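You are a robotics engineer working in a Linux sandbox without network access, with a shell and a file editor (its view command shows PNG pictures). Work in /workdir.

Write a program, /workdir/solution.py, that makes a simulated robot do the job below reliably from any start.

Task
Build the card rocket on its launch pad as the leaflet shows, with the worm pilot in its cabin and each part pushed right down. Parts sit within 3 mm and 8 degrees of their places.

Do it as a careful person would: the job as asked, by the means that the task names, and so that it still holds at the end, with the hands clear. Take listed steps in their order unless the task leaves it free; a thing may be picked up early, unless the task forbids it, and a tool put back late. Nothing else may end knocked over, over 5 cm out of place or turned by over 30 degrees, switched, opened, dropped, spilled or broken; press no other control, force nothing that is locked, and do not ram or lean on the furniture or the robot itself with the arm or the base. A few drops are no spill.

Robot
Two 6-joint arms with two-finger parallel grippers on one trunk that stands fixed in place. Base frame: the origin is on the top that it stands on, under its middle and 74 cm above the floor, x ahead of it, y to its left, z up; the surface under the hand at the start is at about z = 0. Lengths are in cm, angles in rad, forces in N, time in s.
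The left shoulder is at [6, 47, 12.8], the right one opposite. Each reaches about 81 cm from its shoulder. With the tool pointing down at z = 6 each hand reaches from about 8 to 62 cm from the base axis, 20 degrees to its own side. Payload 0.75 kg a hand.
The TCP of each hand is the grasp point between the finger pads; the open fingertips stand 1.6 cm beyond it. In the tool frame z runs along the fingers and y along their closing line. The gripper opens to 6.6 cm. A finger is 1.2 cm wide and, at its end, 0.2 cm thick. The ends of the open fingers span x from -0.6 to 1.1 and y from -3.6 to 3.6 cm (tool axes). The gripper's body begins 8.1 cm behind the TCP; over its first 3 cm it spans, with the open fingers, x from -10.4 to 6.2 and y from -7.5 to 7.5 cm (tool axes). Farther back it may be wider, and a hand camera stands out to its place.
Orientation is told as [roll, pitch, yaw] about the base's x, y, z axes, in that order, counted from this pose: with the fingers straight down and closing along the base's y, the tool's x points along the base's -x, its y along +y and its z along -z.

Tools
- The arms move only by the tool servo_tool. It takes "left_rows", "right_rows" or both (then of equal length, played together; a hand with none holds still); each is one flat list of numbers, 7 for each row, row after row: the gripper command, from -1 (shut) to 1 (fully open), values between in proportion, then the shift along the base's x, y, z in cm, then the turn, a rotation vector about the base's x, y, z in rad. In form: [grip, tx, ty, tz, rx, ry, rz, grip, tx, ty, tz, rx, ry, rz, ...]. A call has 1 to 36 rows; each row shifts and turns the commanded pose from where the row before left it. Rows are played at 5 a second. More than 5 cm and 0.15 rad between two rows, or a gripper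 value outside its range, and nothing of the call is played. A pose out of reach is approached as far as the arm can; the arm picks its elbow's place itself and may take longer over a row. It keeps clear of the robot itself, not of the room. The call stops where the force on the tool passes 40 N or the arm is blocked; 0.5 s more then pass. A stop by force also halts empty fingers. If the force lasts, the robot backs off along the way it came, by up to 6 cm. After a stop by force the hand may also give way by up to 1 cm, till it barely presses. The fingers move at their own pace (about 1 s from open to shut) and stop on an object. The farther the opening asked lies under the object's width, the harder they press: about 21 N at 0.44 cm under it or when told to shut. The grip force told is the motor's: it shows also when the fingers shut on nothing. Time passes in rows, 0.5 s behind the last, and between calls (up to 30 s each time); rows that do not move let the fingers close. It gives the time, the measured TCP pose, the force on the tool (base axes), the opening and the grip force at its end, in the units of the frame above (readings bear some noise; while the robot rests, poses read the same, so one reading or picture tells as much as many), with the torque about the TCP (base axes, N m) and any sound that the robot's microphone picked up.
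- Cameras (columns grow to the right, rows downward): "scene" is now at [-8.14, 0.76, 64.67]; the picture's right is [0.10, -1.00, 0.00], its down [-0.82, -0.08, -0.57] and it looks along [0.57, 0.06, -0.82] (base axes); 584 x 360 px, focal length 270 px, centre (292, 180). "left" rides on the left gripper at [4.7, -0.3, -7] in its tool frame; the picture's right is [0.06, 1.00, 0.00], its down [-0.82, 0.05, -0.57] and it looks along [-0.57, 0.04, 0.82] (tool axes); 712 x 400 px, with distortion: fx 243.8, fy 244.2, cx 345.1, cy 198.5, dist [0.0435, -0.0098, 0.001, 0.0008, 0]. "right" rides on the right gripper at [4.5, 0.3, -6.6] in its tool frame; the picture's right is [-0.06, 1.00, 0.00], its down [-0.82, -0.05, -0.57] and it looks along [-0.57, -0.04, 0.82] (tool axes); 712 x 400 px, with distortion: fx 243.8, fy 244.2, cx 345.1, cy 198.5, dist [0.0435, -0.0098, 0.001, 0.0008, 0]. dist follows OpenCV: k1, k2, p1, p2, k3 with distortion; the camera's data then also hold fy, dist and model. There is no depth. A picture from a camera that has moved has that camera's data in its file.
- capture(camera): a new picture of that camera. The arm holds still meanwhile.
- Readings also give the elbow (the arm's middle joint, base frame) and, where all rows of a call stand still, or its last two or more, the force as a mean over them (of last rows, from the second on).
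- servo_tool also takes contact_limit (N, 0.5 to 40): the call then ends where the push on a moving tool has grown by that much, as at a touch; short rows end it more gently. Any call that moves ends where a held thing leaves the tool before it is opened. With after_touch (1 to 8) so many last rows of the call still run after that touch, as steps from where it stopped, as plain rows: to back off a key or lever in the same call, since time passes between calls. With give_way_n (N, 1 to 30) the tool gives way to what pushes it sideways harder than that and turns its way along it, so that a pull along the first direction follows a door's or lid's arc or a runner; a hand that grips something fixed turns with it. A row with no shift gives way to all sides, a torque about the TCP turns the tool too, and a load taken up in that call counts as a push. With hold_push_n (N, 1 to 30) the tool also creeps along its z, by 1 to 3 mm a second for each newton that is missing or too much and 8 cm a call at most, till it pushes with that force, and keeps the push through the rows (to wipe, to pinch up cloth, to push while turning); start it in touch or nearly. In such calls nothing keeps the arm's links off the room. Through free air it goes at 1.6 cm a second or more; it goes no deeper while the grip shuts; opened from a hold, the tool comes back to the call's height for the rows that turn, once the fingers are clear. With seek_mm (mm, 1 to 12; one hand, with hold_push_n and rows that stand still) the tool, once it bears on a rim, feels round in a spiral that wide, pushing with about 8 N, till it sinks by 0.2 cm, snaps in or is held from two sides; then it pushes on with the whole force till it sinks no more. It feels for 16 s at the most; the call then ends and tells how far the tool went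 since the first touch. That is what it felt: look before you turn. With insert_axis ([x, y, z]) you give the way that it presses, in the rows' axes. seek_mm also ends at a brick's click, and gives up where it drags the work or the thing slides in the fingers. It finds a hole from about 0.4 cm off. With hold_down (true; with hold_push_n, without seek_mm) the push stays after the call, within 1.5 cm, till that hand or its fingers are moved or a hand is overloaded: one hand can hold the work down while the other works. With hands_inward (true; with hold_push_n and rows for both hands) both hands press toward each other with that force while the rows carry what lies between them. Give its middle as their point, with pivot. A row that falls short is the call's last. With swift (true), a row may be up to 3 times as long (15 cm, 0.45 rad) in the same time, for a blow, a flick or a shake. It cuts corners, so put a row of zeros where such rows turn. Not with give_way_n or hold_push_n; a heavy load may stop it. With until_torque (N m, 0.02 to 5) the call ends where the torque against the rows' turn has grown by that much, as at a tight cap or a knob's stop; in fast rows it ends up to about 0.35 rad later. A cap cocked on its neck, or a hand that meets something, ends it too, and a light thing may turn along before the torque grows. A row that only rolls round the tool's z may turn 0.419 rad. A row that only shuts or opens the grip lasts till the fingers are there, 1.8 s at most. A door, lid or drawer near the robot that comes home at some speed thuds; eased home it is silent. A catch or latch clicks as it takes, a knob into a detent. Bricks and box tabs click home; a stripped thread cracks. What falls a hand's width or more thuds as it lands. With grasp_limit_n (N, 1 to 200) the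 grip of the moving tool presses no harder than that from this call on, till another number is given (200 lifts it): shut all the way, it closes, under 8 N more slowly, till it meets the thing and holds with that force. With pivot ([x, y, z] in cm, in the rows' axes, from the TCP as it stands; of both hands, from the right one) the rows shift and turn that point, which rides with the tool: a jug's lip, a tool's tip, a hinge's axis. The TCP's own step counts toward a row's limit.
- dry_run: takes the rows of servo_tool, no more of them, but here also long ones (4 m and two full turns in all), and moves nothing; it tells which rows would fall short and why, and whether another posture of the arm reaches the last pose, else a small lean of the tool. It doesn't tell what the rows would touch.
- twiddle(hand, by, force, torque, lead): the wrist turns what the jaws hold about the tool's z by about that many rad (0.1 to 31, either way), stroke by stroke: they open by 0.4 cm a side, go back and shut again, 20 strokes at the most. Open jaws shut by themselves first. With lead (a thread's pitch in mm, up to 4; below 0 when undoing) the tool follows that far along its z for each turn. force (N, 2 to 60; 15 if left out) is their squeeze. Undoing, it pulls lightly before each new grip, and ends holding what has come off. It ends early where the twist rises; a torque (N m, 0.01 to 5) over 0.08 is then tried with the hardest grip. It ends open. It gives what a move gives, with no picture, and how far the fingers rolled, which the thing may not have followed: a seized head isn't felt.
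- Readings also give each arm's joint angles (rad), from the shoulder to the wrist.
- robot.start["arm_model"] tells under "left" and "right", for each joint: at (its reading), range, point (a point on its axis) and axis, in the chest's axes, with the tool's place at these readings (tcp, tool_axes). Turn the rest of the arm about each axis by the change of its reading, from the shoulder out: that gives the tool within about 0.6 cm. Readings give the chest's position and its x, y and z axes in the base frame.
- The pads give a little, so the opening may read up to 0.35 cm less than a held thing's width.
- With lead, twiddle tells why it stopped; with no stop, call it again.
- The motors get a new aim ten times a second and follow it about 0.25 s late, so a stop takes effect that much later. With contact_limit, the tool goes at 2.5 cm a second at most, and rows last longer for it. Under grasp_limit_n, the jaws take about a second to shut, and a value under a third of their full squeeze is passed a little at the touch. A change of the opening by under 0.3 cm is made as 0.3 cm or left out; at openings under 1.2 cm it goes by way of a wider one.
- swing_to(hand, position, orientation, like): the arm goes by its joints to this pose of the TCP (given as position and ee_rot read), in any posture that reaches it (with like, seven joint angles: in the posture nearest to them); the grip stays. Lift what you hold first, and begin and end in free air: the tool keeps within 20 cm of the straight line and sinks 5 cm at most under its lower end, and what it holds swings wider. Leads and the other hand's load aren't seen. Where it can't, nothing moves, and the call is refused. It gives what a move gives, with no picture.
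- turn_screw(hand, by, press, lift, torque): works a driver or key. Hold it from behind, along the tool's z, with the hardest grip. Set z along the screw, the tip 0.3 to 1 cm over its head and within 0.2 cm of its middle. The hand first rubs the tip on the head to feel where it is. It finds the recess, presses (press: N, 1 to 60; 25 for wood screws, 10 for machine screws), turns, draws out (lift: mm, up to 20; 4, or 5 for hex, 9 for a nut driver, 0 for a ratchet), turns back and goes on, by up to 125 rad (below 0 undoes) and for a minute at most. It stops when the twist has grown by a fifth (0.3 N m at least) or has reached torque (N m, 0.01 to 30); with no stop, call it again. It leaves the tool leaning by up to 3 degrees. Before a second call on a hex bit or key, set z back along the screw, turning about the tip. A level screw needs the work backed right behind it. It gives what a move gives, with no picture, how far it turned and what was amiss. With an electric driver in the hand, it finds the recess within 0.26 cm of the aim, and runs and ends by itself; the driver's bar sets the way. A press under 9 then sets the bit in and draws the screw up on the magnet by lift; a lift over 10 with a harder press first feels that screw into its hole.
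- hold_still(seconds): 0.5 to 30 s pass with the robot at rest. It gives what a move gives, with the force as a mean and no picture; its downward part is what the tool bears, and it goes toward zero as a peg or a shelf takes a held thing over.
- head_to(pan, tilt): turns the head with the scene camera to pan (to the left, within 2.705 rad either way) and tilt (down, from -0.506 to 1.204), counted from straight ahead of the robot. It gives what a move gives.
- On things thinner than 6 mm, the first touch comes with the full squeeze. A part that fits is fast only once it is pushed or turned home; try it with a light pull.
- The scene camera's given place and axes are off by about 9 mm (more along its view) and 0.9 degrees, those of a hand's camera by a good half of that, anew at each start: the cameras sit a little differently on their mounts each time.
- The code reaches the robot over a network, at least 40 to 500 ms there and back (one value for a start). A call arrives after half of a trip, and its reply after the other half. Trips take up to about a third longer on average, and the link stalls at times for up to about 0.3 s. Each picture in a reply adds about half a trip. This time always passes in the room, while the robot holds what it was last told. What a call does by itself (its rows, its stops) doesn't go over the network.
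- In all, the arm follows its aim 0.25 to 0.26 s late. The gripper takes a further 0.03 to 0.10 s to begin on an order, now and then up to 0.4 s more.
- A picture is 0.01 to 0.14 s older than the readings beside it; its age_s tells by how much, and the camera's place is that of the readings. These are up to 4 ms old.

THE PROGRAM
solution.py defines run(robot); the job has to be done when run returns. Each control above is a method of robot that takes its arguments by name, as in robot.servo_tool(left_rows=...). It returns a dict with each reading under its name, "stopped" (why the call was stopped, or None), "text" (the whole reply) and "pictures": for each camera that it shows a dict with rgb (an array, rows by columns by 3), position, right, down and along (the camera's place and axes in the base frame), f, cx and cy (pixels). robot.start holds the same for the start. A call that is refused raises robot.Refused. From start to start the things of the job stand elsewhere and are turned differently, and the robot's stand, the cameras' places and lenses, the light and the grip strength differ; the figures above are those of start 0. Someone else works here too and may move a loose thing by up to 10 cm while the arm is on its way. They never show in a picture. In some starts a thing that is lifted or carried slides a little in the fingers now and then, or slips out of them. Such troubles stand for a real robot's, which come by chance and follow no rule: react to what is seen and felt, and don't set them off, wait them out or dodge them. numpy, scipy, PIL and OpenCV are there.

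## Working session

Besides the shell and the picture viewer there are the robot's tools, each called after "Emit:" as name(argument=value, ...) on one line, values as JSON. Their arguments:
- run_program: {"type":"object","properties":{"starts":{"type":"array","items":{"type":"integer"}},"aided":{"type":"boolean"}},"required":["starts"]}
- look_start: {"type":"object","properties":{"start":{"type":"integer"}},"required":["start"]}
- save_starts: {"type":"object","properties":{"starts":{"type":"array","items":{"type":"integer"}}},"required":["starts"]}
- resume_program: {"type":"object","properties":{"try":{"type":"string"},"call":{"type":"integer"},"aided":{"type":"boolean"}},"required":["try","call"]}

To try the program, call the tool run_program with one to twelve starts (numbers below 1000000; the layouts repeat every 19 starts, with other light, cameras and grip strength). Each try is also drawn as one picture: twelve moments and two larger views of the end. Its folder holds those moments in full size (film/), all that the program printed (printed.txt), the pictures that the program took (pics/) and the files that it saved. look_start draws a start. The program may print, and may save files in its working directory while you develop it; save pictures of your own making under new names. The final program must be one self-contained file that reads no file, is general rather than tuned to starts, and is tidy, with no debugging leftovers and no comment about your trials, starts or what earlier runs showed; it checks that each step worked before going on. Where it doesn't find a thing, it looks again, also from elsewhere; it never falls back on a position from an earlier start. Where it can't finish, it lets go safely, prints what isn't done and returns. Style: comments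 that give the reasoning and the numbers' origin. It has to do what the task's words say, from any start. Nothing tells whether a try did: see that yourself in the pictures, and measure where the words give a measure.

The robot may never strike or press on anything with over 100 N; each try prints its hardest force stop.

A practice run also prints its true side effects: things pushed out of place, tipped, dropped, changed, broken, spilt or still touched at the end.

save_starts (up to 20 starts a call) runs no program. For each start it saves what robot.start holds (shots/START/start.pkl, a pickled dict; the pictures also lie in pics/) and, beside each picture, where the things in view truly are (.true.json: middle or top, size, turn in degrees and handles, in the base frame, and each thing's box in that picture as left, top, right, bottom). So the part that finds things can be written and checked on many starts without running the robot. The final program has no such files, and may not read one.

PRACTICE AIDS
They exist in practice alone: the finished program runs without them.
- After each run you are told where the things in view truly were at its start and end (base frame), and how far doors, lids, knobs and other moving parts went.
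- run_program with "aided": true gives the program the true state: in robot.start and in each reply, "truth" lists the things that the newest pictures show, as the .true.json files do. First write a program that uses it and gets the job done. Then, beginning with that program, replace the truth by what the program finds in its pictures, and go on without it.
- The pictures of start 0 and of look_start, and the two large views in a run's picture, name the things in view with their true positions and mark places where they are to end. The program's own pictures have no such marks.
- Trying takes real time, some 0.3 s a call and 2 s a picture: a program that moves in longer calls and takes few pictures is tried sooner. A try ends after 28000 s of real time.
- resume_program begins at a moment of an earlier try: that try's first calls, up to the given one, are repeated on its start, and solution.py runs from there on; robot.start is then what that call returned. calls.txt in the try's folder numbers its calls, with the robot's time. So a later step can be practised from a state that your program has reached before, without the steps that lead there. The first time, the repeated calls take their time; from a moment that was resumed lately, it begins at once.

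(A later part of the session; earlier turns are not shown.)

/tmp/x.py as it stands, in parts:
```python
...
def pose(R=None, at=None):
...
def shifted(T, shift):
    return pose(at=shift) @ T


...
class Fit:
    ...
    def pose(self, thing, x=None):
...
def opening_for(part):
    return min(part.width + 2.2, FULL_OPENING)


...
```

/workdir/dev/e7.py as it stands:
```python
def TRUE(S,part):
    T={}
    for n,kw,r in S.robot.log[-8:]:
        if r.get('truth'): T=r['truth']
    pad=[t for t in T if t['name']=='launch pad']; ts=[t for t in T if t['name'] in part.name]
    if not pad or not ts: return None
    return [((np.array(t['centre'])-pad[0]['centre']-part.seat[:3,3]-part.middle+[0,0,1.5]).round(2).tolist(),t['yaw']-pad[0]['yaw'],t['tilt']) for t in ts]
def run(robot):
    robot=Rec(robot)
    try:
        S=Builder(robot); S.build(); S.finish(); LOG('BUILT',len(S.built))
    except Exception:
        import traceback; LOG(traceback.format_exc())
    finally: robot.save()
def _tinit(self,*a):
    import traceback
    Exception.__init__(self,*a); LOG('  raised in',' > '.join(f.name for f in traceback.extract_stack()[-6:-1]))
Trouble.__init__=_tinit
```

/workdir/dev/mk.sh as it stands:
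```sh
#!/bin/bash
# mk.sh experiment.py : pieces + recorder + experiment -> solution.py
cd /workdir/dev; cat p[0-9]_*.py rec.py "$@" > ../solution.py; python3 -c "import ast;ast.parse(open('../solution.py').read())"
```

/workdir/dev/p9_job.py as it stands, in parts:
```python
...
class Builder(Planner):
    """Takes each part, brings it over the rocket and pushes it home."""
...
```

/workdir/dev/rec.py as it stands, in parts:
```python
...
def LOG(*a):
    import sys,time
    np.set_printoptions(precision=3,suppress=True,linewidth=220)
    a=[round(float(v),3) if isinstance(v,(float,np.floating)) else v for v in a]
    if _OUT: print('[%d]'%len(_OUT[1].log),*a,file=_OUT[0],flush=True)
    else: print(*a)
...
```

Emit:
run_program(starts=[9535,9505,13303,13306,13310,13313,13315,13316,13317,13301], aided=true)

```text
start 9535: the program ran to its end; ended at 629 s after 422 calls; force stops 0; side effects: none; picture: runs/035_start9535/film.png
truly, at the start (base frame, cm): launch pad middle [27.7, -6.2, 2.4], turned 138.0 degrees; fin card middle [13.8, 2.5, 3.6], turned -88.0 degrees; fin card middle [14.4, -13.5, 3.6], turned -88.0 degrees; slit tube middle [30.9, 12.1, 4.5], turned 167.0 degrees; cabin deck middle [36.0, -26.3, 2.7], turned -125.0 degrees; worm pilot middle [18.4, -24.5, 3.4], turned 172.0 degrees; cabin tube middle [27.4, 24.2, 3.2], turned -50.0 degrees; nose cone middle [27.4, -24.5, 4.2], turned 4.0 degrees; rocket leaflet middle [50.9, -4.2, 14.2], turned -88.0 degrees; rocket project board middle [35.1, -4.8, 1.2], turned -88.0 degrees
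truly, at the end (base frame, cm): launch pad middle [27.7, -6.2, 2.4], turned 138.0 degrees; fin card middle [27.7, -6.2, 5.4], turned -42.0 degrees; fin card middle [27.7, -6.2, 5.4], turned -132.0 degrees; slit tube middle [27.7, -6.2, 8.4], turned 138.0 degrees; cabin deck middle [27.7, -6.2, 12.3], turned -80.0 degrees; worm pilot middle [27.8, -6.2, 15.5], turned 137.0 degrees; cabin tube middle [27.7, -6.2, 16.2], turned -43.0 degrees; nose cone middle [27.7, -6.2, 21.5], turned 20.0 degrees; rocket project board middle [35.1, -4.7, 1.2], turned -88.0 degrees; rocket leaflet middle [50.9, -4.2, 14.2], turned -88.0 degrees; blue tape gun middle [21.3, 67.7, 2.9], turned 5.0 degrees
The rocket is built.

start 9505: the program ran to its end; ended at 603 s after 430 calls; force stops 0; side effects: none; picture: runs/035_start9505/film.png
truly, at the start (base frame, cm): launch pad middle [37.5, -2.4, 2.4], turned 160.0 degrees; fin card middle [24.2, 9.4, 3.6], turned -96.0 degrees; fin card middle [22.6, -6.5, 3.6], turned -96.0 degrees; slit tube middle [46.0, 21.8, 4.5], turned 55.0 degrees; cabin deck middle [21.5, -17.3, 2.7], turned -79.0 degrees; worm pilot middle [32.6, -16.6, 3.4], turned -76.0 degrees; cabin tube middle [24.5, 21.4, 4.1], turned -114.0 degrees; nose cone middle [42.3, -20.7, 4.2], turned 144.0 degrees; rocket project board middle [44.3, -0.6, 1.2], turned -96.0 degrees; rocket leaflet middle [60.1, -2.1, 14.2], turned -96.0 degrees
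truly, at the end (base frame, cm): launch pad middle [37.6, -2.5, 2.4], turned 160.0 degrees; fin card middle [37.6, -2.5, 5.4], turned -20.0 degrees; fin card middle [37.6, -2.5, 5.4], turned -110.0 degrees; slit tube middle [37.6, -2.5, 8.4], turned 70.0 degrees; cabin deck middle [37.7, -2.6, 12.3], turned -91.0 degrees; worm pilot middle [37.7, -2.6, 15.5], turned 163.0 degrees; cabin tube middle [37.7, -2.6, 16.2], turned -111.0 degrees; nose cone middle [37.7, -2.6, 21.5], turned 158.0 degrees; blue tape gun middle [31.4, 67.7, 2.9], turned 5.0 degrees; rocket project board middle [44.3, -0.6, 1.2], turned -96.0 degrees
The rocket is built.

start 13303: the program ran to its end; ended at 707 s after 428 calls; force stops 0; side effects: none; picture: runs/035_start13303/film.png
truly, at the start (base frame, cm): launch pad middle [29.8, -9.0, 2.4], turned -93.0 degrees; fin card middle [16.7, -0.4, 3.6], turned -93.0 degrees; fin card middle [16.0, -16.4, 3.6], turned -93.0 degrees; slit tube middle [33.9, 20.6, 2.4], turned 176.0 degrees; cabin deck middle [32.8, -29.5, 2.7], turned -179.0 degrees; worm pilot middle [18.9, -28.2, 3.4], turned -41.0 degrees; cabin tube middle [34.9, 5.9, 4.1], turned -115.0 degrees; nose cone middle [25.4, -31.3, 4.2], turned 33.0 degrees; rocket project board middle [37.3, -9.3, 1.2], turned -93.0 degrees; rocket leaflet middle [53.2, -10.1, 14.2], turned -93.0 degrees
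truly, at the end (base frame, cm): launch pad middle [29.8, -9.0, 2.4], turned -93.0 degrees; fin card middle [29.9, -9.0, 5.4], turned -93.0 degrees; fin card middle [29.9, -9.0, 5.4], turned 178.0 degrees; slit tube middle [29.9, -9.0, 8.4], turned -3.0 degrees; cabin deck middle [29.9, -9.0, 12.3], turned -150.0 degrees; worm pilot middle [30.0, -9.0, 15.5], turned -93.0 degrees; cabin tube middle [29.9, -9.0, 16.2], turned -93.0 degrees; nose cone middle [29.9, -9.0, 21.5], turned 64.0 degrees; rocket project board middle [37.3, -9.3, 1.2], turned -93.0 degrees; rocket leaflet middle [53.2, -10.1, 14.2], turned -93.0 degrees; blue tape gun middle [26.4, 62.7, 2.9], turned 5.0 degrees
The rocket is built.

start 13306: the program ran to its end; ended at 737 s after 455 calls; force stops 0; side effects: none; picture: runs/035_start13306/film.png
truly, at the start (base frame, cm): launch pad middle [28.7, -2.5, 2.4], turned -90.0 degrees; fin card middle [15.2, 5.5, 3.6], turned -90.0 degrees; fin card middle [15.2, -10.5, 3.6], turned -90.0 degrees; slit tube middle [22.4, 23.1, 4.0], turned 140.0 degrees; cabin deck middle [36.5, -25.3, 2.7], turned 59.0 degrees; worm pilot middle [22.6, -21.3, 3.4], turned -95.0 degrees; cabin tube middle [37.3, 25.5, 3.2], turned 142.0 degrees; nose cone middle [29.0, -17.2, 4.2], turned -84.0 degrees; rocket leaflet middle [52.1, -2.5, 14.2], turned -90.0 degrees; rocket project board middle [36.2, -2.5, 1.2], turned -90.0 degrees
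truly, at the end (base frame, cm): launch pad middle [28.7, -2.5, 2.4], turned -90.0 degrees; fin card middle [28.7, -2.5, 5.4], turned -90.0 degrees; fin card middle [28.7, -2.5, 5.4], turned -180.0 degrees; slit tube middle [28.7, -2.5, 8.4], turned -180.0 degrees; cabin deck middle [28.7, -2.5, 12.3], turned 91.0 degrees; worm pilot middle [28.7, -2.5, 15.5], turned -88.0 degrees; cabin tube middle [28.7, -2.5, 16.2], turned 91.0 degrees; nose cone middle [28.7, -2.5, 21.5], turned -85.0 degrees; rocket project board middle [36.2, -2.5, 1.2], turned -90.0 degrees; rocket leaflet middle [52.1, -2.5, 14.2], turned -90.0 degrees; blue tape gun middle [21.4, 67.7, 2.9], turned 5.0 degrees
The rocket is built.

start 13310: the program ran to its end; ended at 743 s after 426 calls; force stops 0; side effects: none; picture: runs/035_start13310/film.png
truly, at the start (base frame, cm): launch pad middle [28.7, -2.5, 2.4], turned -90.0 degrees; fin card middle [15.2, 5.5, 3.6], turned -90.0 degrees; fin card middle [15.2, -10.5, 3.6], turned -90.0 degrees; slit tube middle [27.9, 18.5, 4.5], turned 114.0 degrees; cabin deck middle [37.3, -21.9, 2.7], turned 165.0 degrees; worm pilot middle [19.6, -26.7, 2.5], turned 102.0 degrees; cabin tube middle [19.4, 16.7, 4.1], turned -58.0 degrees; nose cone middle [2.7, -16.4, 2.0], turned 72.0 degrees; rocket leaflet middle [52.1, -2.5, 14.2], turned -90.0 degrees; rocket project board middle [36.2, -2.5, 1.2], turned -90.0 degrees
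truly, at the end (base frame, cm): launch pad middle [28.7, -2.4, 2.4], turned -89.0 degrees; fin card middle [28.7, -2.4, 5.4], turned -89.0 degrees; fin card middle [28.7, -2.4, 5.4], turned -179.0 degrees; slit tube middle [28.7, -2.4, 8.4], turned 90.0 degrees; cabin deck middle [28.6, -2.4, 12.3], turned -163.0 degrees; worm pilot middle [28.6, -2.5, 15.5], turned -90.0 degrees; cabin tube middle [28.6, -2.4, 16.2], turned -89.0 degrees; nose cone middle [28.6, -2.4, 21.5], turned 21.0 degrees; rocket project board middle [36.2, -2.5, 1.2], turned -90.0 degrees; rocket leaflet middle [52.1, -2.5, 14.2], turned -90.0 degrees; blue tape gun middle [21.3, 67.7, 2.9], turned 5.0 degrees
The rocket is built.

start 13313: the program ran to its end; ended at 662 s after 443 calls; force stops 0; side effects: none; picture: runs/035_start13313/film.png
truly, at the start (base frame, cm): launch pad middle [31.0, -7.3, 2.4], turned -93.0 degrees; fin card middle [17.9, 1.4, 3.6], turned -93.0 degrees; fin card middle [17.1, -14.6, 3.6], turned -93.0 degrees; slit tube middle [22.5, 12.2, 4.5], turned 99.0 degrees; cabin deck middle [39.6, -26.3, 2.7], turned -3.0 degrees; worm pilot middle [25.3, -32.6, 1.1], turned 164.0 degrees; cabin tube middle [39.3, 17.7, 3.6], turned -18.0 degrees; nose cone middle [29.6, -24.2, 4.2], turned -93.0 degrees; rocket leaflet middle [54.3, -8.5, 14.2], turned -93.0 degrees; rocket project board middle [38.5, -7.7, 1.2], turned -93.0 degrees
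truly, at the end (base frame, cm): launch pad middle [31.1, -7.4, 2.4], turned -91.0 degrees; fin card middle [31.1, -7.5, 5.4], turned -91.0 degrees; fin card middle [31.1, -7.4, 5.4], turned 179.0 degrees; slit tube middle [31.1, -7.4, 8.4], turned 89.0 degrees; cabin deck middle [31.1, -7.5, 12.3], turned 28.0 degrees; worm pilot middle [31.1, -7.4, 15.5], turned -90.0 degrees; cabin tube middle [31.1, -7.5, 16.2], turned -92.0 degrees; nose cone middle [31.1, -7.5, 21.5], turned -94.0 degrees; rocket project board middle [38.5, -7.7, 1.2], turned -93.0 degrees; blue tape gun middle [26.4, 62.7, 2.9], turned 5.0 degrees; rocket leaflet middle [54.3, -8.5, 14.2], turned -93.0 degrees
The rocket is built.

start 13315: the program ran to its end; ended at 598 s after 455 calls; force stops 0; side effects: none; picture: runs/035_start13315/film.png
truly, at the start (base frame, cm): launch pad middle [33.0, -8.6, 2.4], turned -93.0 degrees; fin card middle [19.9, 0.0, 3.6], turned -93.0 degrees; fin card middle [19.2, -16.0, 3.6], turned -93.0 degrees; slit tube middle [19.0, 18.5, 3.6], turned -49.0 degrees; cabin deck middle [13.8, -20.2, 2.7], turned -165.0 degrees; worm pilot middle [29.3, -29.1, 3.4], turned -116.0 degrees; cabin tube middle [40.8, 19.8, 3.2], turned 136.0 degrees; nose cone middle [21.3, -30.4, 4.2], turned 74.0 degrees; rocket project board middle [40.5, -9.0, 1.2], turned -93.0 degrees; rocket leaflet middle [56.3, -9.7, 14.2], turned -93.0 degrees
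truly, at the end (base frame, cm): launch pad middle [32.9, -8.7, 2.4], turned -93.0 degrees; fin card middle [32.9, -8.7, 5.4], turned -92.0 degrees; fin card middle [32.9, -8.7, 5.4], turned 177.0 degrees; slit tube middle [32.9, -8.7, 8.4], turned -2.0 degrees; cabin deck middle [32.9, -8.8, 12.3], turned -135.0 degrees; worm pilot middle [32.9, -8.8, 15.5], turned -91.0 degrees; cabin tube middle [32.9, -8.8, 16.2], turned 86.0 degrees; nose cone middle [32.9, -8.8, 21.5], turned 70.0 degrees; rocket project board middle [40.5, -9.0, 1.2], turned -93.0 degrees; blue tape gun middle [26.3, 62.7, 2.9], turned 5.0 degrees; rocket leaflet middle [56.3, -9.7, 14.2], turned -93.0 degrees
The rocket is built.

start 13316: the program ran to its end; ended at 723 s after 425 calls; force stops 0; side effects: none; picture: runs/035_start13316/film.png
truly, at the start (base frame, cm): launch pad middle [27.7, -6.2, 2.4], turned 138.0 degrees; fin card middle [13.8, 2.5, 3.6], turned -88.0 degrees; fin card middle [14.4, -13.5, 3.6], turned -88.0 degrees; slit tube middle [30.9, 12.1, 4.5], turned 167.0 degrees; cabin deck middle [36.0, -26.3, 2.7], turned -125.0 degrees; worm pilot middle [18.4, -24.5, 3.4], turned 172.0 degrees; cabin tube middle [27.4, 24.1, 3.2], turned -50.0 degrees; nose cone middle [27.4, -24.6, 4.2], turned 4.0 degrees; rocket leaflet middle [50.9, -4.2, 14.2], turned -88.0 degrees; rocket project board middle [35.1, -4.8, 1.2], turned -88.0 degrees
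truly, at the end (base frame, cm): launch pad middle [27.7, -6.2, 2.4], turned 138.0 degrees; fin card middle [27.7, -6.2, 5.4], turned -42.0 degrees; fin card middle [27.7, -6.2, 5.4], turned -132.0 degrees; slit tube middle [27.7, -6.2, 8.4], turned 138.0 degrees; cabin deck middle [27.6, -6.2, 12.3], turned -79.0 degrees; worm pilot middle [27.6, -6.1, 15.5], turned 138.0 degrees; cabin tube middle [27.6, -6.2, 16.2], turned -44.0 degrees; nose cone middle [27.6, -6.2, 21.5], turned 21.0 degrees; rocket project board middle [35.1, -4.8, 1.2], turned -88.0 degrees; rocket leaflet middle [50.9, -4.2, 14.2], turned -88.0 degrees; blue tape gun middle [21.4, 67.7, 2.9], turned 5.0 degrees
The rocket is built.

start 13317: the program ran to its end; ended at 599 s after 427 calls; force stops 0; side effects: none; picture: runs/035_start13317/film.png
truly, at the start (base frame, cm): launch pad middle [34.9, 3.4, 2.4], turned 117.0 degrees; fin card middle [20.5, 9.0, 3.6], turned -92.0 degrees; fin card middle [19.9, -7.0, 3.6], turned -92.0 degrees; slit tube middle [32.3, 26.2, 4.0], turned -55.0 degrees; cabin deck middle [18.9, -19.1, 2.7], turned 128.0 degrees; worm pilot middle [30.8, -13.1, 3.4], turned 159.0 degrees; cabin tube middle [40.5, 18.8, 4.1], turned 29.0 degrees; nose cone middle [28.3, -24.3, 3.7], turned -84.0 degrees; rocket project board middle [41.2, 0.3, 1.2], turned -92.0 degrees; rocket leaflet middle [57.1, -0.3, 14.2], turned -92.0 degrees
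truly, at the end (base frame, cm): launch pad middle [34.8, 3.2, 2.4], turned 116.0 degrees; fin card middle [34.8, 3.2, 5.4], turned -63.0 degrees; fin card middle [34.8, 3.2, 5.4], turned -154.0 degrees; slit tube middle [34.8, 3.2, 8.4], turned -153.0 degrees; cabin deck middle [34.8, 3.2, 12.3], turned 126.0 degrees; worm pilot middle [34.8, 3.2, 15.5], turned 117.0 degrees; cabin tube middle [34.8, 3.2, 16.2], turned 27.0 degrees; nose cone middle [34.8, 3.2, 21.5], turned 34.0 degrees; blue tape gun middle [26.4, 67.7, 2.9], turned 5.0 degrees; rocket project board middle [41.2, 0.3, 1.2], turned -92.0 degrees
The rocket is built.

start 13301: the program ran to its end; ended at 552 s after 436 calls; force stops 0; side effects: none; picture: runs/035_start13301/film.png
truly, at the start (base frame, cm): launch pad middle [31.9, -4.8, 2.4], turned 143.0 degrees; fin card middle [15.9, 0.9, 3.6], turned -80.0 degrees; fin card middle [18.7, -14.9, 3.6], turned -80.0 degrees; slit tube middle [22.5, 15.1, 4.5], turned 71.0 degrees; cabin deck middle [41.9, -19.4, 2.7], turned -80.0 degrees; worm pilot middle [24.8, -25.0, 3.4], turned 7.0 degrees; cabin tube middle [32.0, 16.7, 4.1], turned 160.0 degrees; nose cone middle [15.7, -23.0, 4.2], turned -3.0 degrees; rocket leaflet middle [53.6, -0.5, 14.2], turned -80.0 degrees; rocket project board middle [38.0, -3.3, 1.2], turned -80.0 degrees
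truly, at the end (base frame, cm): launch pad middle [31.9, -4.8, 2.4], turned 143.0 degrees; fin card middle [31.9, -4.8, 5.4], turned -37.0 degrees; fin card middle [31.9, -4.8, 5.4], turned -127.0 degrees; slit tube middle [31.9, -4.8, 8.4], turned 53.0 degrees; cabin deck middle [31.8, -4.8, 12.3], turned -66.0 degrees; worm pilot middle [31.8, -4.8, 15.5], turned 141.0 degrees; cabin tube middle [31.8, -4.8, 16.2], turned 143.0 degrees; nose cone middle [31.8, -4.9, 21.5], turned -20.0 degrees; blue tape gun middle [26.4, 62.7, 2.9], turned 5.0 degrees; rocket project board middle [38.0, -3.3, 1.2], turned -80.0 degrees; rocket leaflet middle [53.6, -0.5, 14.2], turned -80.0 degrees
The rocket is built.
```

```bash
cd /workdir; cd dev; timeout 300 python3 hazard.py 035; cat > e11.py <<'E'
# experiment: the first grasp of each round part goes to a stale place
_pick=Builder.pick; _g=np.random.default_rng()
def _stale(self,arm,part,grasp):
    if part.tried or not part.round: return _pick(self,arm,part,grasp)
    T=part.pose@grasp; half=opening_for(part)/2
    off=T[:3,1]*[1,1,0]*_g.choice([-1,1])*(half+_g.uniform(-1,1)*min(part.half[0],2.2))+T[:3,0]*[1,1,0]*_g.uniform(-.7,.7)
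    LOG('STALE',part.name,off)
    def move(goal,*a): del arm.move; arm.move(shifted(goal,off),*a)
    def settle(goal,*a): del arm.settle; arm.settle(shifted(goal,off),*a)
    arm.move,arm.settle=move,settle
    try: return _pick(self,arm,part,grasp)
    finally: arm.__dict__.pop('move',0); arm.__dict__.pop('settle',0)
Builder.pick=_stale
E
./mk.sh e7.py e11.py
```

```text
035_start13301 Fz 14@80 plan red fin | tilt 1@266 plan cabin deck | []
035_start13303 Fz 15@376 plan cabin tube | tilt 1@378 plan cabin tube | ['cabin tube 8.3@328']
035_start13306 Fz 15@87 plan red fin | tilt 2@404 plan cabin tube | []
035_start13310 Fz 13@133 plan orange fin | tilt 1@342 plan cabin tube | []
035_start13313 Fz 12@190 plan slit tube | tilt 2@380 plan cabin tube | []
035_start13315 Fz 14@138 plan orange fin | tilt 1@263 plan cabin deck | []
035_start13316 Fz 15@137 plan orange fin | tilt 1@365 plan cabin tube | []
035_start13317 Fz 13@135 plan orange fin | tilt 2@360 plan cabin tube | ['cabin deck 0.7@362']
035_start9505 Fz 13@368 plan cabin tube | tilt 1@362 plan cabin tube | []
035_start9535 Fz 15@131 plan orange fin | tilt 1@360 plan cabin tube | ['cabin tube 5.7@316']
```

Emit:
run_program(starts=[15200,15202,15207,15211,15212,15215], aided=true)

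```text
start 15200: the program ran to its end; ended at 841 s after 481 calls; force stops 0; side effects: none; picture: runs/036_start15200/film.png
truly, at the start (base frame, cm): launch pad middle [33.6, -0.2, 2.4], turned -89.0 degrees; fin card middle [20.0, 7.6, 3.6], turned -89.0 degrees; fin card middle [20.3, -8.4, 3.6], turned -89.0 degrees; slit tube middle [29.0, 25.3, 4.0], turned 72.0 degrees; cabin deck middle [43.2, -14.9, 2.7], turned -12.0 degrees; worm pilot middle [23.5, -16.3, 3.4], turned -116.0 degrees; cabin tube middle [37.4, 16.4, 4.1], turned 19.0 degrees; nose cone middle [32.4, -21.4, 4.2], turned -157.0 degrees; rocket project board middle [41.1, -0.1, 1.2], turned -89.0 degrees; rocket leaflet middle [57.0, 0.2, 14.2], turned -89.0 degrees
truly, at the end (base frame, cm): launch pad middle [33.7, -0.1, 2.4], turned -90.0 degrees; fin card middle [33.7, -0.1, 5.4], turned -90.0 degrees; slit tube middle [33.6, -0.1, 8.4], turned 90.0 degrees; cabin deck middle [33.7, -0.1, 12.3], turned 10.0 degrees; worm pilot middle [33.7, -0.1, 15.5], turned -89.0 degrees; cabin tube middle [33.7, -0.1, 16.2], turned -1.0 degrees; nose cone middle [33.6, 0.0, 21.5], turned -130.0 degrees; blue tape gun middle [31.4, 67.7, 2.9], turned 5.0 degrees; rocket project board middle [41.1, -0.1, 1.2], turned -89.0 degrees
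Setback: the fingers did not get the slit tube.
Setback: something is in the right hand's way.
Setback: the fingers did not get the cabin tube.
The rocket is built.

start 15202: the program ran to its end; ended at 828 s after 518 calls; force stops 0; side effects: none; picture: runs/036_start15202/film.png
truly, at the start (base frame, cm): launch pad middle [38.7, -2.5, 2.4], turned -90.0 degrees; fin card middle [25.2, 5.5, 3.6], turned -90.0 degrees; fin card middle [25.2, -10.5, 3.6], turned -90.0 degrees; slit tube middle [32.5, 25.0, 3.6], turned 55.0 degrees; cabin deck middle [25.6, -26.6, 2.3], turned -163.0 degrees; worm pilot middle [32.4, -21.0, 3.4], turned 100.0 degrees; cabin tube middle [41.9, 14.9, 4.1], turned -101.0 degrees; nose cone middle [38.6, -23.8, 4.2], turned 101.0 degrees; rocket project board middle [46.2, -2.5, 1.2], turned -90.0 degrees; rocket leaflet middle [62.1, -2.5, 14.2], turned -90.0 degrees
truly, at the end (base frame, cm): launch pad middle [38.8, -2.3, 2.4], turned -91.0 degrees; fin card middle [38.8, -2.3, 5.4], turned -91.0 degrees; slit tube middle [38.8, -2.3, 8.4], turned 89.0 degrees; cabin deck middle [38.9, -2.3, 12.3], turned -70.0 degrees; worm pilot middle [38.9, -2.4, 15.5], turned -89.0 degrees; cabin tube middle [38.9, -2.3, 16.2], turned -91.0 degrees; nose cone middle [38.9, -2.4, 21.5], turned 103.0 degrees; blue tape gun middle [31.3, 67.7, 2.9], turned 5.0 degrees; rocket project board middle [46.2, -2.5, 1.2], turned -90.0 degrees
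Setback: the fingers did not get the slit tube.
Setback: something is in the right hand's way.
Setback: the fingers did not get the cabin tube.
The rocket is built.

start 15207: the program ran to its end; ended at 796 s after 522 calls; force stops 1, the hardest at 54 N; side effects: none; picture: runs/036_start15207/film.png
truly, at the start (base frame, cm): launch pad middle [28.7, -7.5, 2.4], turned -90.0 degrees; fin card middle [15.2, 0.5, 3.6], turned -90.0 degrees; fin card middle [15.2, -15.5, 3.6], turned -90.0 degrees; slit tube middle [39.1, 18.7, 3.6], turned 3.0 degrees; cabin deck middle [30.3, -32.2, 2.2], turned 78.0 degrees; worm pilot middle [17.5, -25.9, 3.4], turned 116.0 degrees; cabin tube middle [15.9, 14.7, 4.1], turned -176.0 degrees; nose cone middle [28.2, -24.5, 4.2], turned -90.0 degrees; blue tape gun middle [21.3, 62.7, 2.9], turned 5.0 degrees; rocket leaflet middle [52.1, -7.5, 14.2], turned -90.0 degrees; rocket project board middle [36.2, -7.5, 1.2], turned -90.0 degrees
truly, at the end (base frame, cm): launch pad middle [28.7, -7.5, 2.4], turned -90.0 degrees; fin card middle [28.7, -7.4, 5.4], turned -90.0 degrees; fin card middle [28.8, -7.4, 5.4], turned -180.0 degrees; slit tube middle [28.8, -7.4, 8.4], turned 0.0 degrees; cabin deck middle [28.7, -7.4, 12.3], turned -176.0 degrees; worm pilot middle [28.7, -7.4, 15.5], turned -89.0 degrees; cabin tube middle [28.7, -7.4, 16.2], turned 179.0 degrees; nose cone middle [28.8, -7.4, 21.5], turned -66.0 degrees; rocket project board middle [36.2, -7.5, 1.2], turned -90.0 degrees; rocket leaflet middle [52.1, -7.5, 14.2], turned -90.0 degrees; blue tape gun middle [21.3, 62.7, 2.9], turned 5.0 degrees
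Setback: the fingers did not get the slit tube.
Setback: the fingers did not get the cabin deck.
Setback: something is in the right hand's way.
Setback: the right arm stopped (stopped in row 4 (right hand): the force on the tool passed its limit at 54 N (the readings are from after the stop); the commanded pose is now the measured one).
The rocket is built.

start 15211: the program ran to its end; ended at 865 s after 589 calls; force stops 1, the hardest at 41 N; side effects: none; picture: runs/036_start15211/film.png
truly, at the start (base frame, cm): launch pad middle [35.3, -0.1, 2.4], turned -81.0 degrees; fin card middle [20.8, 5.8, 3.6], turned -81.0 degrees; fin card middle [23.2, -10.1, 3.6], turned -81.0 degrees; slit tube middle [32.4, 25.4, 4.0], turned -177.0 degrees; cabin deck middle [46.4, -21.5, 2.7], turned 20.0 degrees; worm pilot middle [30.4, -23.7, 3.4], turned 37.0 degrees; cabin tube middle [19.9, 20.7, 4.1], turned 63.0 degrees; nose cone middle [23.1, -22.6, 4.2], turned -18.0 degrees; rocket project board middle [42.7, 1.0, 1.2], turned -81.0 degrees; rocket leaflet middle [58.4, 3.5, 14.2], turned -81.0 degrees
truly, at the end (base frame, cm): launch pad middle [35.4, 0.0, 2.4], turned -82.0 degrees; fin card middle [35.4, 0.0, 5.4], turned -81.0 degrees; slit tube middle [35.4, 0.0, 8.4], turned -171.0 degrees; cabin deck middle [35.4, 0.0, 12.3], turned 25.0 degrees; worm pilot middle [35.4, 0.0, 15.5], turned -80.0 degrees; cabin tube middle [35.4, 0.0, 16.2], turned 99.0 degrees; nose cone middle [35.3, 0.0, 21.5], turned -11.0 degrees; blue tape gun middle [31.4, 67.7, 2.9], turned 5.0 degrees; rocket project board middle [42.8, 1.1, 1.2], turned -81.0 degrees; rocket leaflet middle [58.4, 3.5, 14.2], turned -81.0 degrees
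Setback: the fingers did not get the slit tube.
Setback: something is in the right hand's way.
Setback: something is in the left hand's way.
Setback: the worm pilot has come off the rocket.
Setback: the right arm stopped (stopped in row 3 (right hand): the force on the tool passed its limit at 41 N (the readings are from after the stop); the commanded pose is now the measured one).
The rocket is built.

start 15212: the program ran to its end; ended at 716 s after 533 calls; force stops 0; side effects: none; picture: runs/036_start15212/film.png
truly, at the start (base frame, cm): launch pad middle [33.4, -1.3, 2.4], turned -81.0 degrees; fin card middle [18.8, 4.5, 3.6], turned -81.0 degrees; fin card middle [21.2, -11.3, 3.6], turned -81.0 degrees; slit tube middle [26.2, 20.1, 4.5], turned -144.0 degrees; cabin deck middle [42.4, -24.6, 2.3], turned 99.0 degrees; worm pilot middle [33.7, -16.1, 3.4], turned -175.0 degrees; cabin tube middle [27.4, 12.3, 4.1], turned -167.0 degrees; nose cone middle [34.0, -21.4, 4.2], turned 15.0 degrees; rocket project board middle [40.8, -0.2, 1.2], turned -81.0 degrees; rocket leaflet middle [56.4, 2.3, 14.2], turned -81.0 degrees
truly, at the end (base frame, cm): launch pad middle [33.4, -1.3, 2.4], turned -81.0 degrees; fin card middle [33.3, -1.3, 5.4], turned -81.0 degrees; fin card middle [33.3, -1.3, 5.4], turned -171.0 degrees; slit tube middle [33.3, -1.3, 8.4], turned -171.0 degrees; cabin deck middle [33.3, -1.3, 12.3], turned -136.0 degrees; worm pilot middle [33.3, -1.2, 15.5], turned -81.0 degrees; cabin tube middle [33.3, -1.3, 16.2], turned -171.0 degrees; nose cone middle [33.3, -1.3, 21.5], turned -155.0 degrees; blue tape gun middle [31.3, 67.7, 2.9], turned 5.0 degrees; rocket project board middle [40.8, -0.2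, 1.2], turned -81.0 degrees
Setback: something is in the left hand's way.
Setback: something is in the right hand's way.
Setback: something is in the right hand's way.
Setback: the fingers did not get the cabin tube.
Setback: the fingers did not get the nose cone.
The rocket is built.

start 15215: the program ran to its end; ended at 878 s after 400 calls; force stops 2, the hardest at 58 N; side effects: none; picture: runs/036_start15215/film.png
truly, at the start (base frame, cm): launch pad middle [33.0, -8.6, 2.4], turned -93.0 degrees; fin card middle [19.9, 0.0, 3.6], turned -93.0 degrees; fin card middle [19.1, -16.0, 3.6], turned -93.0 degrees; slit tube middle [19.0, 18.5, 3.6], turned -49.0 degrees; cabin deck middle [13.8, -20.2, 2.7], turned -165.0 degrees; worm pilot middle [29.3, -29.1, 3.4], turned -116.0 degrees; cabin tube middle [40.8, 19.8, 3.2], turned 136.0 degrees; nose cone middle [21.3, -30.4, 4.2], turned 74.0 degrees; rocket project board middle [40.5, -9.0, 1.2], turned -93.0 degrees; rocket leaflet middle [56.3, -9.7, 14.2], turned -93.0 degrees
truly, at the end (base frame, cm): launch pad middle [33.1, -9.1, 2.4], turned -92.0 degrees; fin card middle [33.2, -9.1, 5.4], turned -92.0 degrees; fin card middle [33.2, -9.1, 5.4], turned 178.0 degrees; slit tube middle [33.1, -9.1, 8.4], turned -92.0 degrees; cabin deck middle [33.2, -9.1, 12.3], turned -132.0 degrees; worm pilot middle [18.3, -50.4, 1.1], turned 31.0 degrees; cabin tube middle [40.8, 19.8, 3.2], turned 136.0 degrees; nose cone middle [21.6, -31.1, 4.2], turned 74.0 degrees; rocket project board middle [40.6, -9.5, 1.2], turned -92.0 degrees; blue tape gun middle [26.4, 62.7, 2.9], turned 5.0 degrees; rocket leaflet middle [56.5, -10.0, 14.2], turned -92.0 degrees
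Setback: the left arm stopped (stopped in row 3 (left hand): the force on the tool passed its limit at 58 N (the readings are from after the stop); the commanded pose is now the measured one).
Setback: the right arm stopped (stopped in row 3 (right hand): the force on the tool passed its limit at 40 N (the readings are from after the stop); the commanded pose is now the measured one).
Setback: something is in the right hand's way.
Setback: the worm pilot cannot be turned the right way.
Setback: the worm pilot cannot be turned the right way.
Setback: the worm pilot cannot be turned the right way.
Setback: the worm pilot cannot be turned the right way.
Setback: the worm pilot cannot be turned the right way.
Setback: the worm pilot cannot be turned the right way.
Setback: the worm pilot cannot be turned the right way.
Not in place: worm pilot, cabin tube, nose cone.
```

```bash
cd /workdir; grep -n -B14 -A22 "has come off" runs/036_start15211/out.txt | grep -v " there " | cut -c1-210; cd dev; timeout 300 python3 hazard.py 036
```

```text
335-[370] inspect cabin tube 0.875 [19.893 25.756  2.233] 90.079
336-[370] spin cabin tube 141.668 [80, 74, 80, 62, 64, 132, 222, 156, 118, 93, 86, 73, 56, 59, 86, 79]
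337-[370] plan cabin tube right 0.963 put [ 0.281  0.58  -0.765] [0.334 0.688 0.644] at [35.591 -0.451 13.   ]
338-[374] hover 0.727 [ 0.113  0.094  0.123 -0.002 -0.002 -0.002]
339-[386] settled [ 0.046 -0.109  0.292] [-0.002  0.002  0.002]
340-[387] took [-0.058 -0.212  0.291] 4.57
341-[389] in hand cabin tube 0.739 [-0.08  -0.02   0.075] [-0.011 -0.002  0.019] 4.57
342-[391] in hand cabin tube 0.964 [-0.002  0.002  0.036] [-0.021  0.053  0.02 ] 4.57
343-[395] measure 0.87/53 0.95/66 0.55/42 0.73/67 0.92/304 0.79/172 pad [ 0.089 -0.195 -0.194  0.002 -0.001 -0.003] part [ 0.01  -0.008  0.006  0.     0.     0.04 ] side [ 0.064 -0.057 -0.165]
344-[395] slide cabin tube [ 0.003  0.004 -0.006] [ 0.023 -0.    -0.033]
345-[395] off [-0.033 -0.131 -8.319] [ 0.035 -0.023 -0.004]
346-[406] settled [0.114 0.058 0.216] [-0.021  0.006 -0.004]
347-[408] measure 0.98/106 0.99/73 0.25/65 0.00/0 0.71/304 0.93/197 pad [-0.068  0.034 -0.132  0.    -0.001 -0.001] part [ 0.016 -0.019  0.024 -0.003 -0.004 -0.003] side [ 0.049 -0.057 -0.212]
348-[408]   raised in attempt > advance > insert > take_aim > measure
349:[408] TROUBLE the worm pilot has come off the rocket
350-[413] aside cabin tube right 0.437 put [ 0.514  0.313 -0.799] [0.683 0.414 0.602] at [ 42.36  -17.951   0.9  ] [-0. -0.  1.]
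351-[417] in hand cabin tube 0.864 [-0.207 -0.012  0.24 ] [-0.022  0.001  0.017] 4.54
352-[420] settled [-0.009  0.017 -0.05 ] [-0.002 -0.009  0.003]
353-[421] push 0 [ 0.008  0.057 -0.359] [-0.002 -0.009  0.004] [1.5 1.1 5.1]
354-[422] push 0 [-0.048  0.013 -0.014] [-0.001 -0.01   0.005] [0.6 1.9 3.4]
355-[423] push 0 [-0.105 -0.017  0.122] [-0.003 -0.007  0.006] [1.3 0.3 5.9]
356-[424] push 1 [-0.205 -0.081  0.147] [-0.007 -0.     0.006] [0.  0.3 8.6]
361-[429]   spot worm pilot [49.  -1.   3.3] 0.26 [47.712 -1.314  3.478]
362-[432] inspect worm pilot 0.0 [45.022 -2.812  3.39 ] 0.0
363-[435] inspect worm pilot 0.688 [35.696 -0.593 15.394] 0.105
364-[437] inspect worm pilot 0.594 [35.609 -0.581 15.406] 0.696
365-[437] spin worm pilot 25.462 [50, 30, 16, 11, 20, 30, 19, 15, 13, 19, 13, 14, 22, 23, 27, 25, 23, 25, 24, 23, 24, 22, 24, 29, 30, 32, 28, 31, 33, 35, 32, 25, 20, 23, 26, 24, 29, 27, 18, 15, 18, 43]
366-[439] spin worm pilot 50.235 [92, 63, 23, 16, 31, 59, 41, 23, 21, 27, 25, 28, 35, 36, 47, 42, 41, 42, 45, 48, 45, 43, 46, 50, 46, 48, 48, 47, 52, 47, 45, 35, 32, 34, 33, 31, 44, 55, 35, 20, 22, 57]
367-[439] plan worm pilot right 0.099 put [ 0.27   0.119 -0.955] [-0.874 -0.385 -0.296] at [35.68  -0.645 13.   ]
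368-[442] hover 0.836 [-0.064  0.009  0.069  0.006  0.     0.016]
369-[448] settled [-0.065 -0.001  0.381] [0.001 0.003 0.007]
370-[449] took [-0.047  0.036  0.768] 1.98
371-[451] in hand worm pilot 0.762 [0.043 0.002 0.032] [-0.009 -0.001  0.003] 1.98
036_start15200 Fz 14@137 plan orange fin | tilt 1@223 plan slit tube | ['cabin deck 2.2@246']
036_start15202 Fz 18@242 plan cabin deck | tilt 2@214 plan slit tube | ['nose cone 1.3@483']
036_start15207 Fz 20@452 plan nose cone | tilt 1@320 plan cabin deck | ['cabin deck 1.4@230', 'cabin deck 1.7@231', 'nose cone 2.5@452']
036_start15211 Fz 33@534 plan nose cone | tilt 2@230 plan slit tube | ['cabin deck 0.7@251', 'cabin deck 0.9@255', 'cabin tube 0.7@359', 'cabin tube 6.5@361', 'nose cone 1.6@534', 'nose cone 1.9@538']
036_start15212 Fz 32@164 plan slit tube | tilt 2@218 plan slit tube | ['nose cone 3.6@466', 'nose cone 6.6@467', 'nose cone 1.7@472']
036_start15215 Fz 34@309 plan worm pilot | tilt 2@214 plan slit tube | ['slit tube 0.9@155', 'launch pad 0.6@156', 'slit tube 1.0@156', 'cabin deck 0.7@156', 'worm pilot 0.7@156', 'nose cone 0.8@156', 'cabin deck 0.8@235', 'worm pilot 0.6@309']
```

```bash
cd /workdir; ls; ls dev; wc -l dev/p*.py
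```

```text
dev
pics
runs
shots
solution.py
start0
v
e10.py
e11.py
e6.py
e7.py
e8.py
e9.py
fin.py
final.py
hazard.py
kit.py
lg.py
margins.py
mc.py
mk.sh
mset.py
old
p1_geo.py
p2_shape.py
p3_parts.py
p4_view.py
p5_arm.py
p6_room.py
p7_see.py
p8_plan.py
p9_job.py
pushes.py
rec.py
rp.py
shapes_dev.py
sim.py
sumry.py
t10.py
t20.py
t30.py
t31.py
t32.py
t33.py
t34.py
t35.py
t36.py
t37.py
t38.py
t39.py
t40.py
t41.py
t42.py
t43.py
t44.py
t45.py
t46.py
t47.py
t48.py
t49.py
t50.py
t51.py
t52.py
t53.py
t54.py
t55.py
t56.py
t57.py
t58.py
t60.py
t61.py
t62.py
t63.py
t64.py
t65.py
t66.py
t67.py
t68.py
t69.py
t70.py
t71.py
t72.py
t73.py
t73.sh
t74.py
t75.py
t75.sh
t76.py
t77.py
t78.py
t79.py
t80.py
t81.py
t82.py
t83.py
t84.py
t85.py
t90.py
t91.py
t92.py
t93.py
t94.py
t95.py
t96.py
vset.py
  118 dev/p1_geo.py
  106 dev/p2_shape.py
  176 dev/p3_parts.py
  256 dev/p4_view.py
  302 dev/p5_arm.py
  151 dev/p6_room.py
  373 dev/p7_see.py
  141 dev/p8_plan.py
  322 dev/p9_job.py
   11 dev/pushes.py
 1956 total
```

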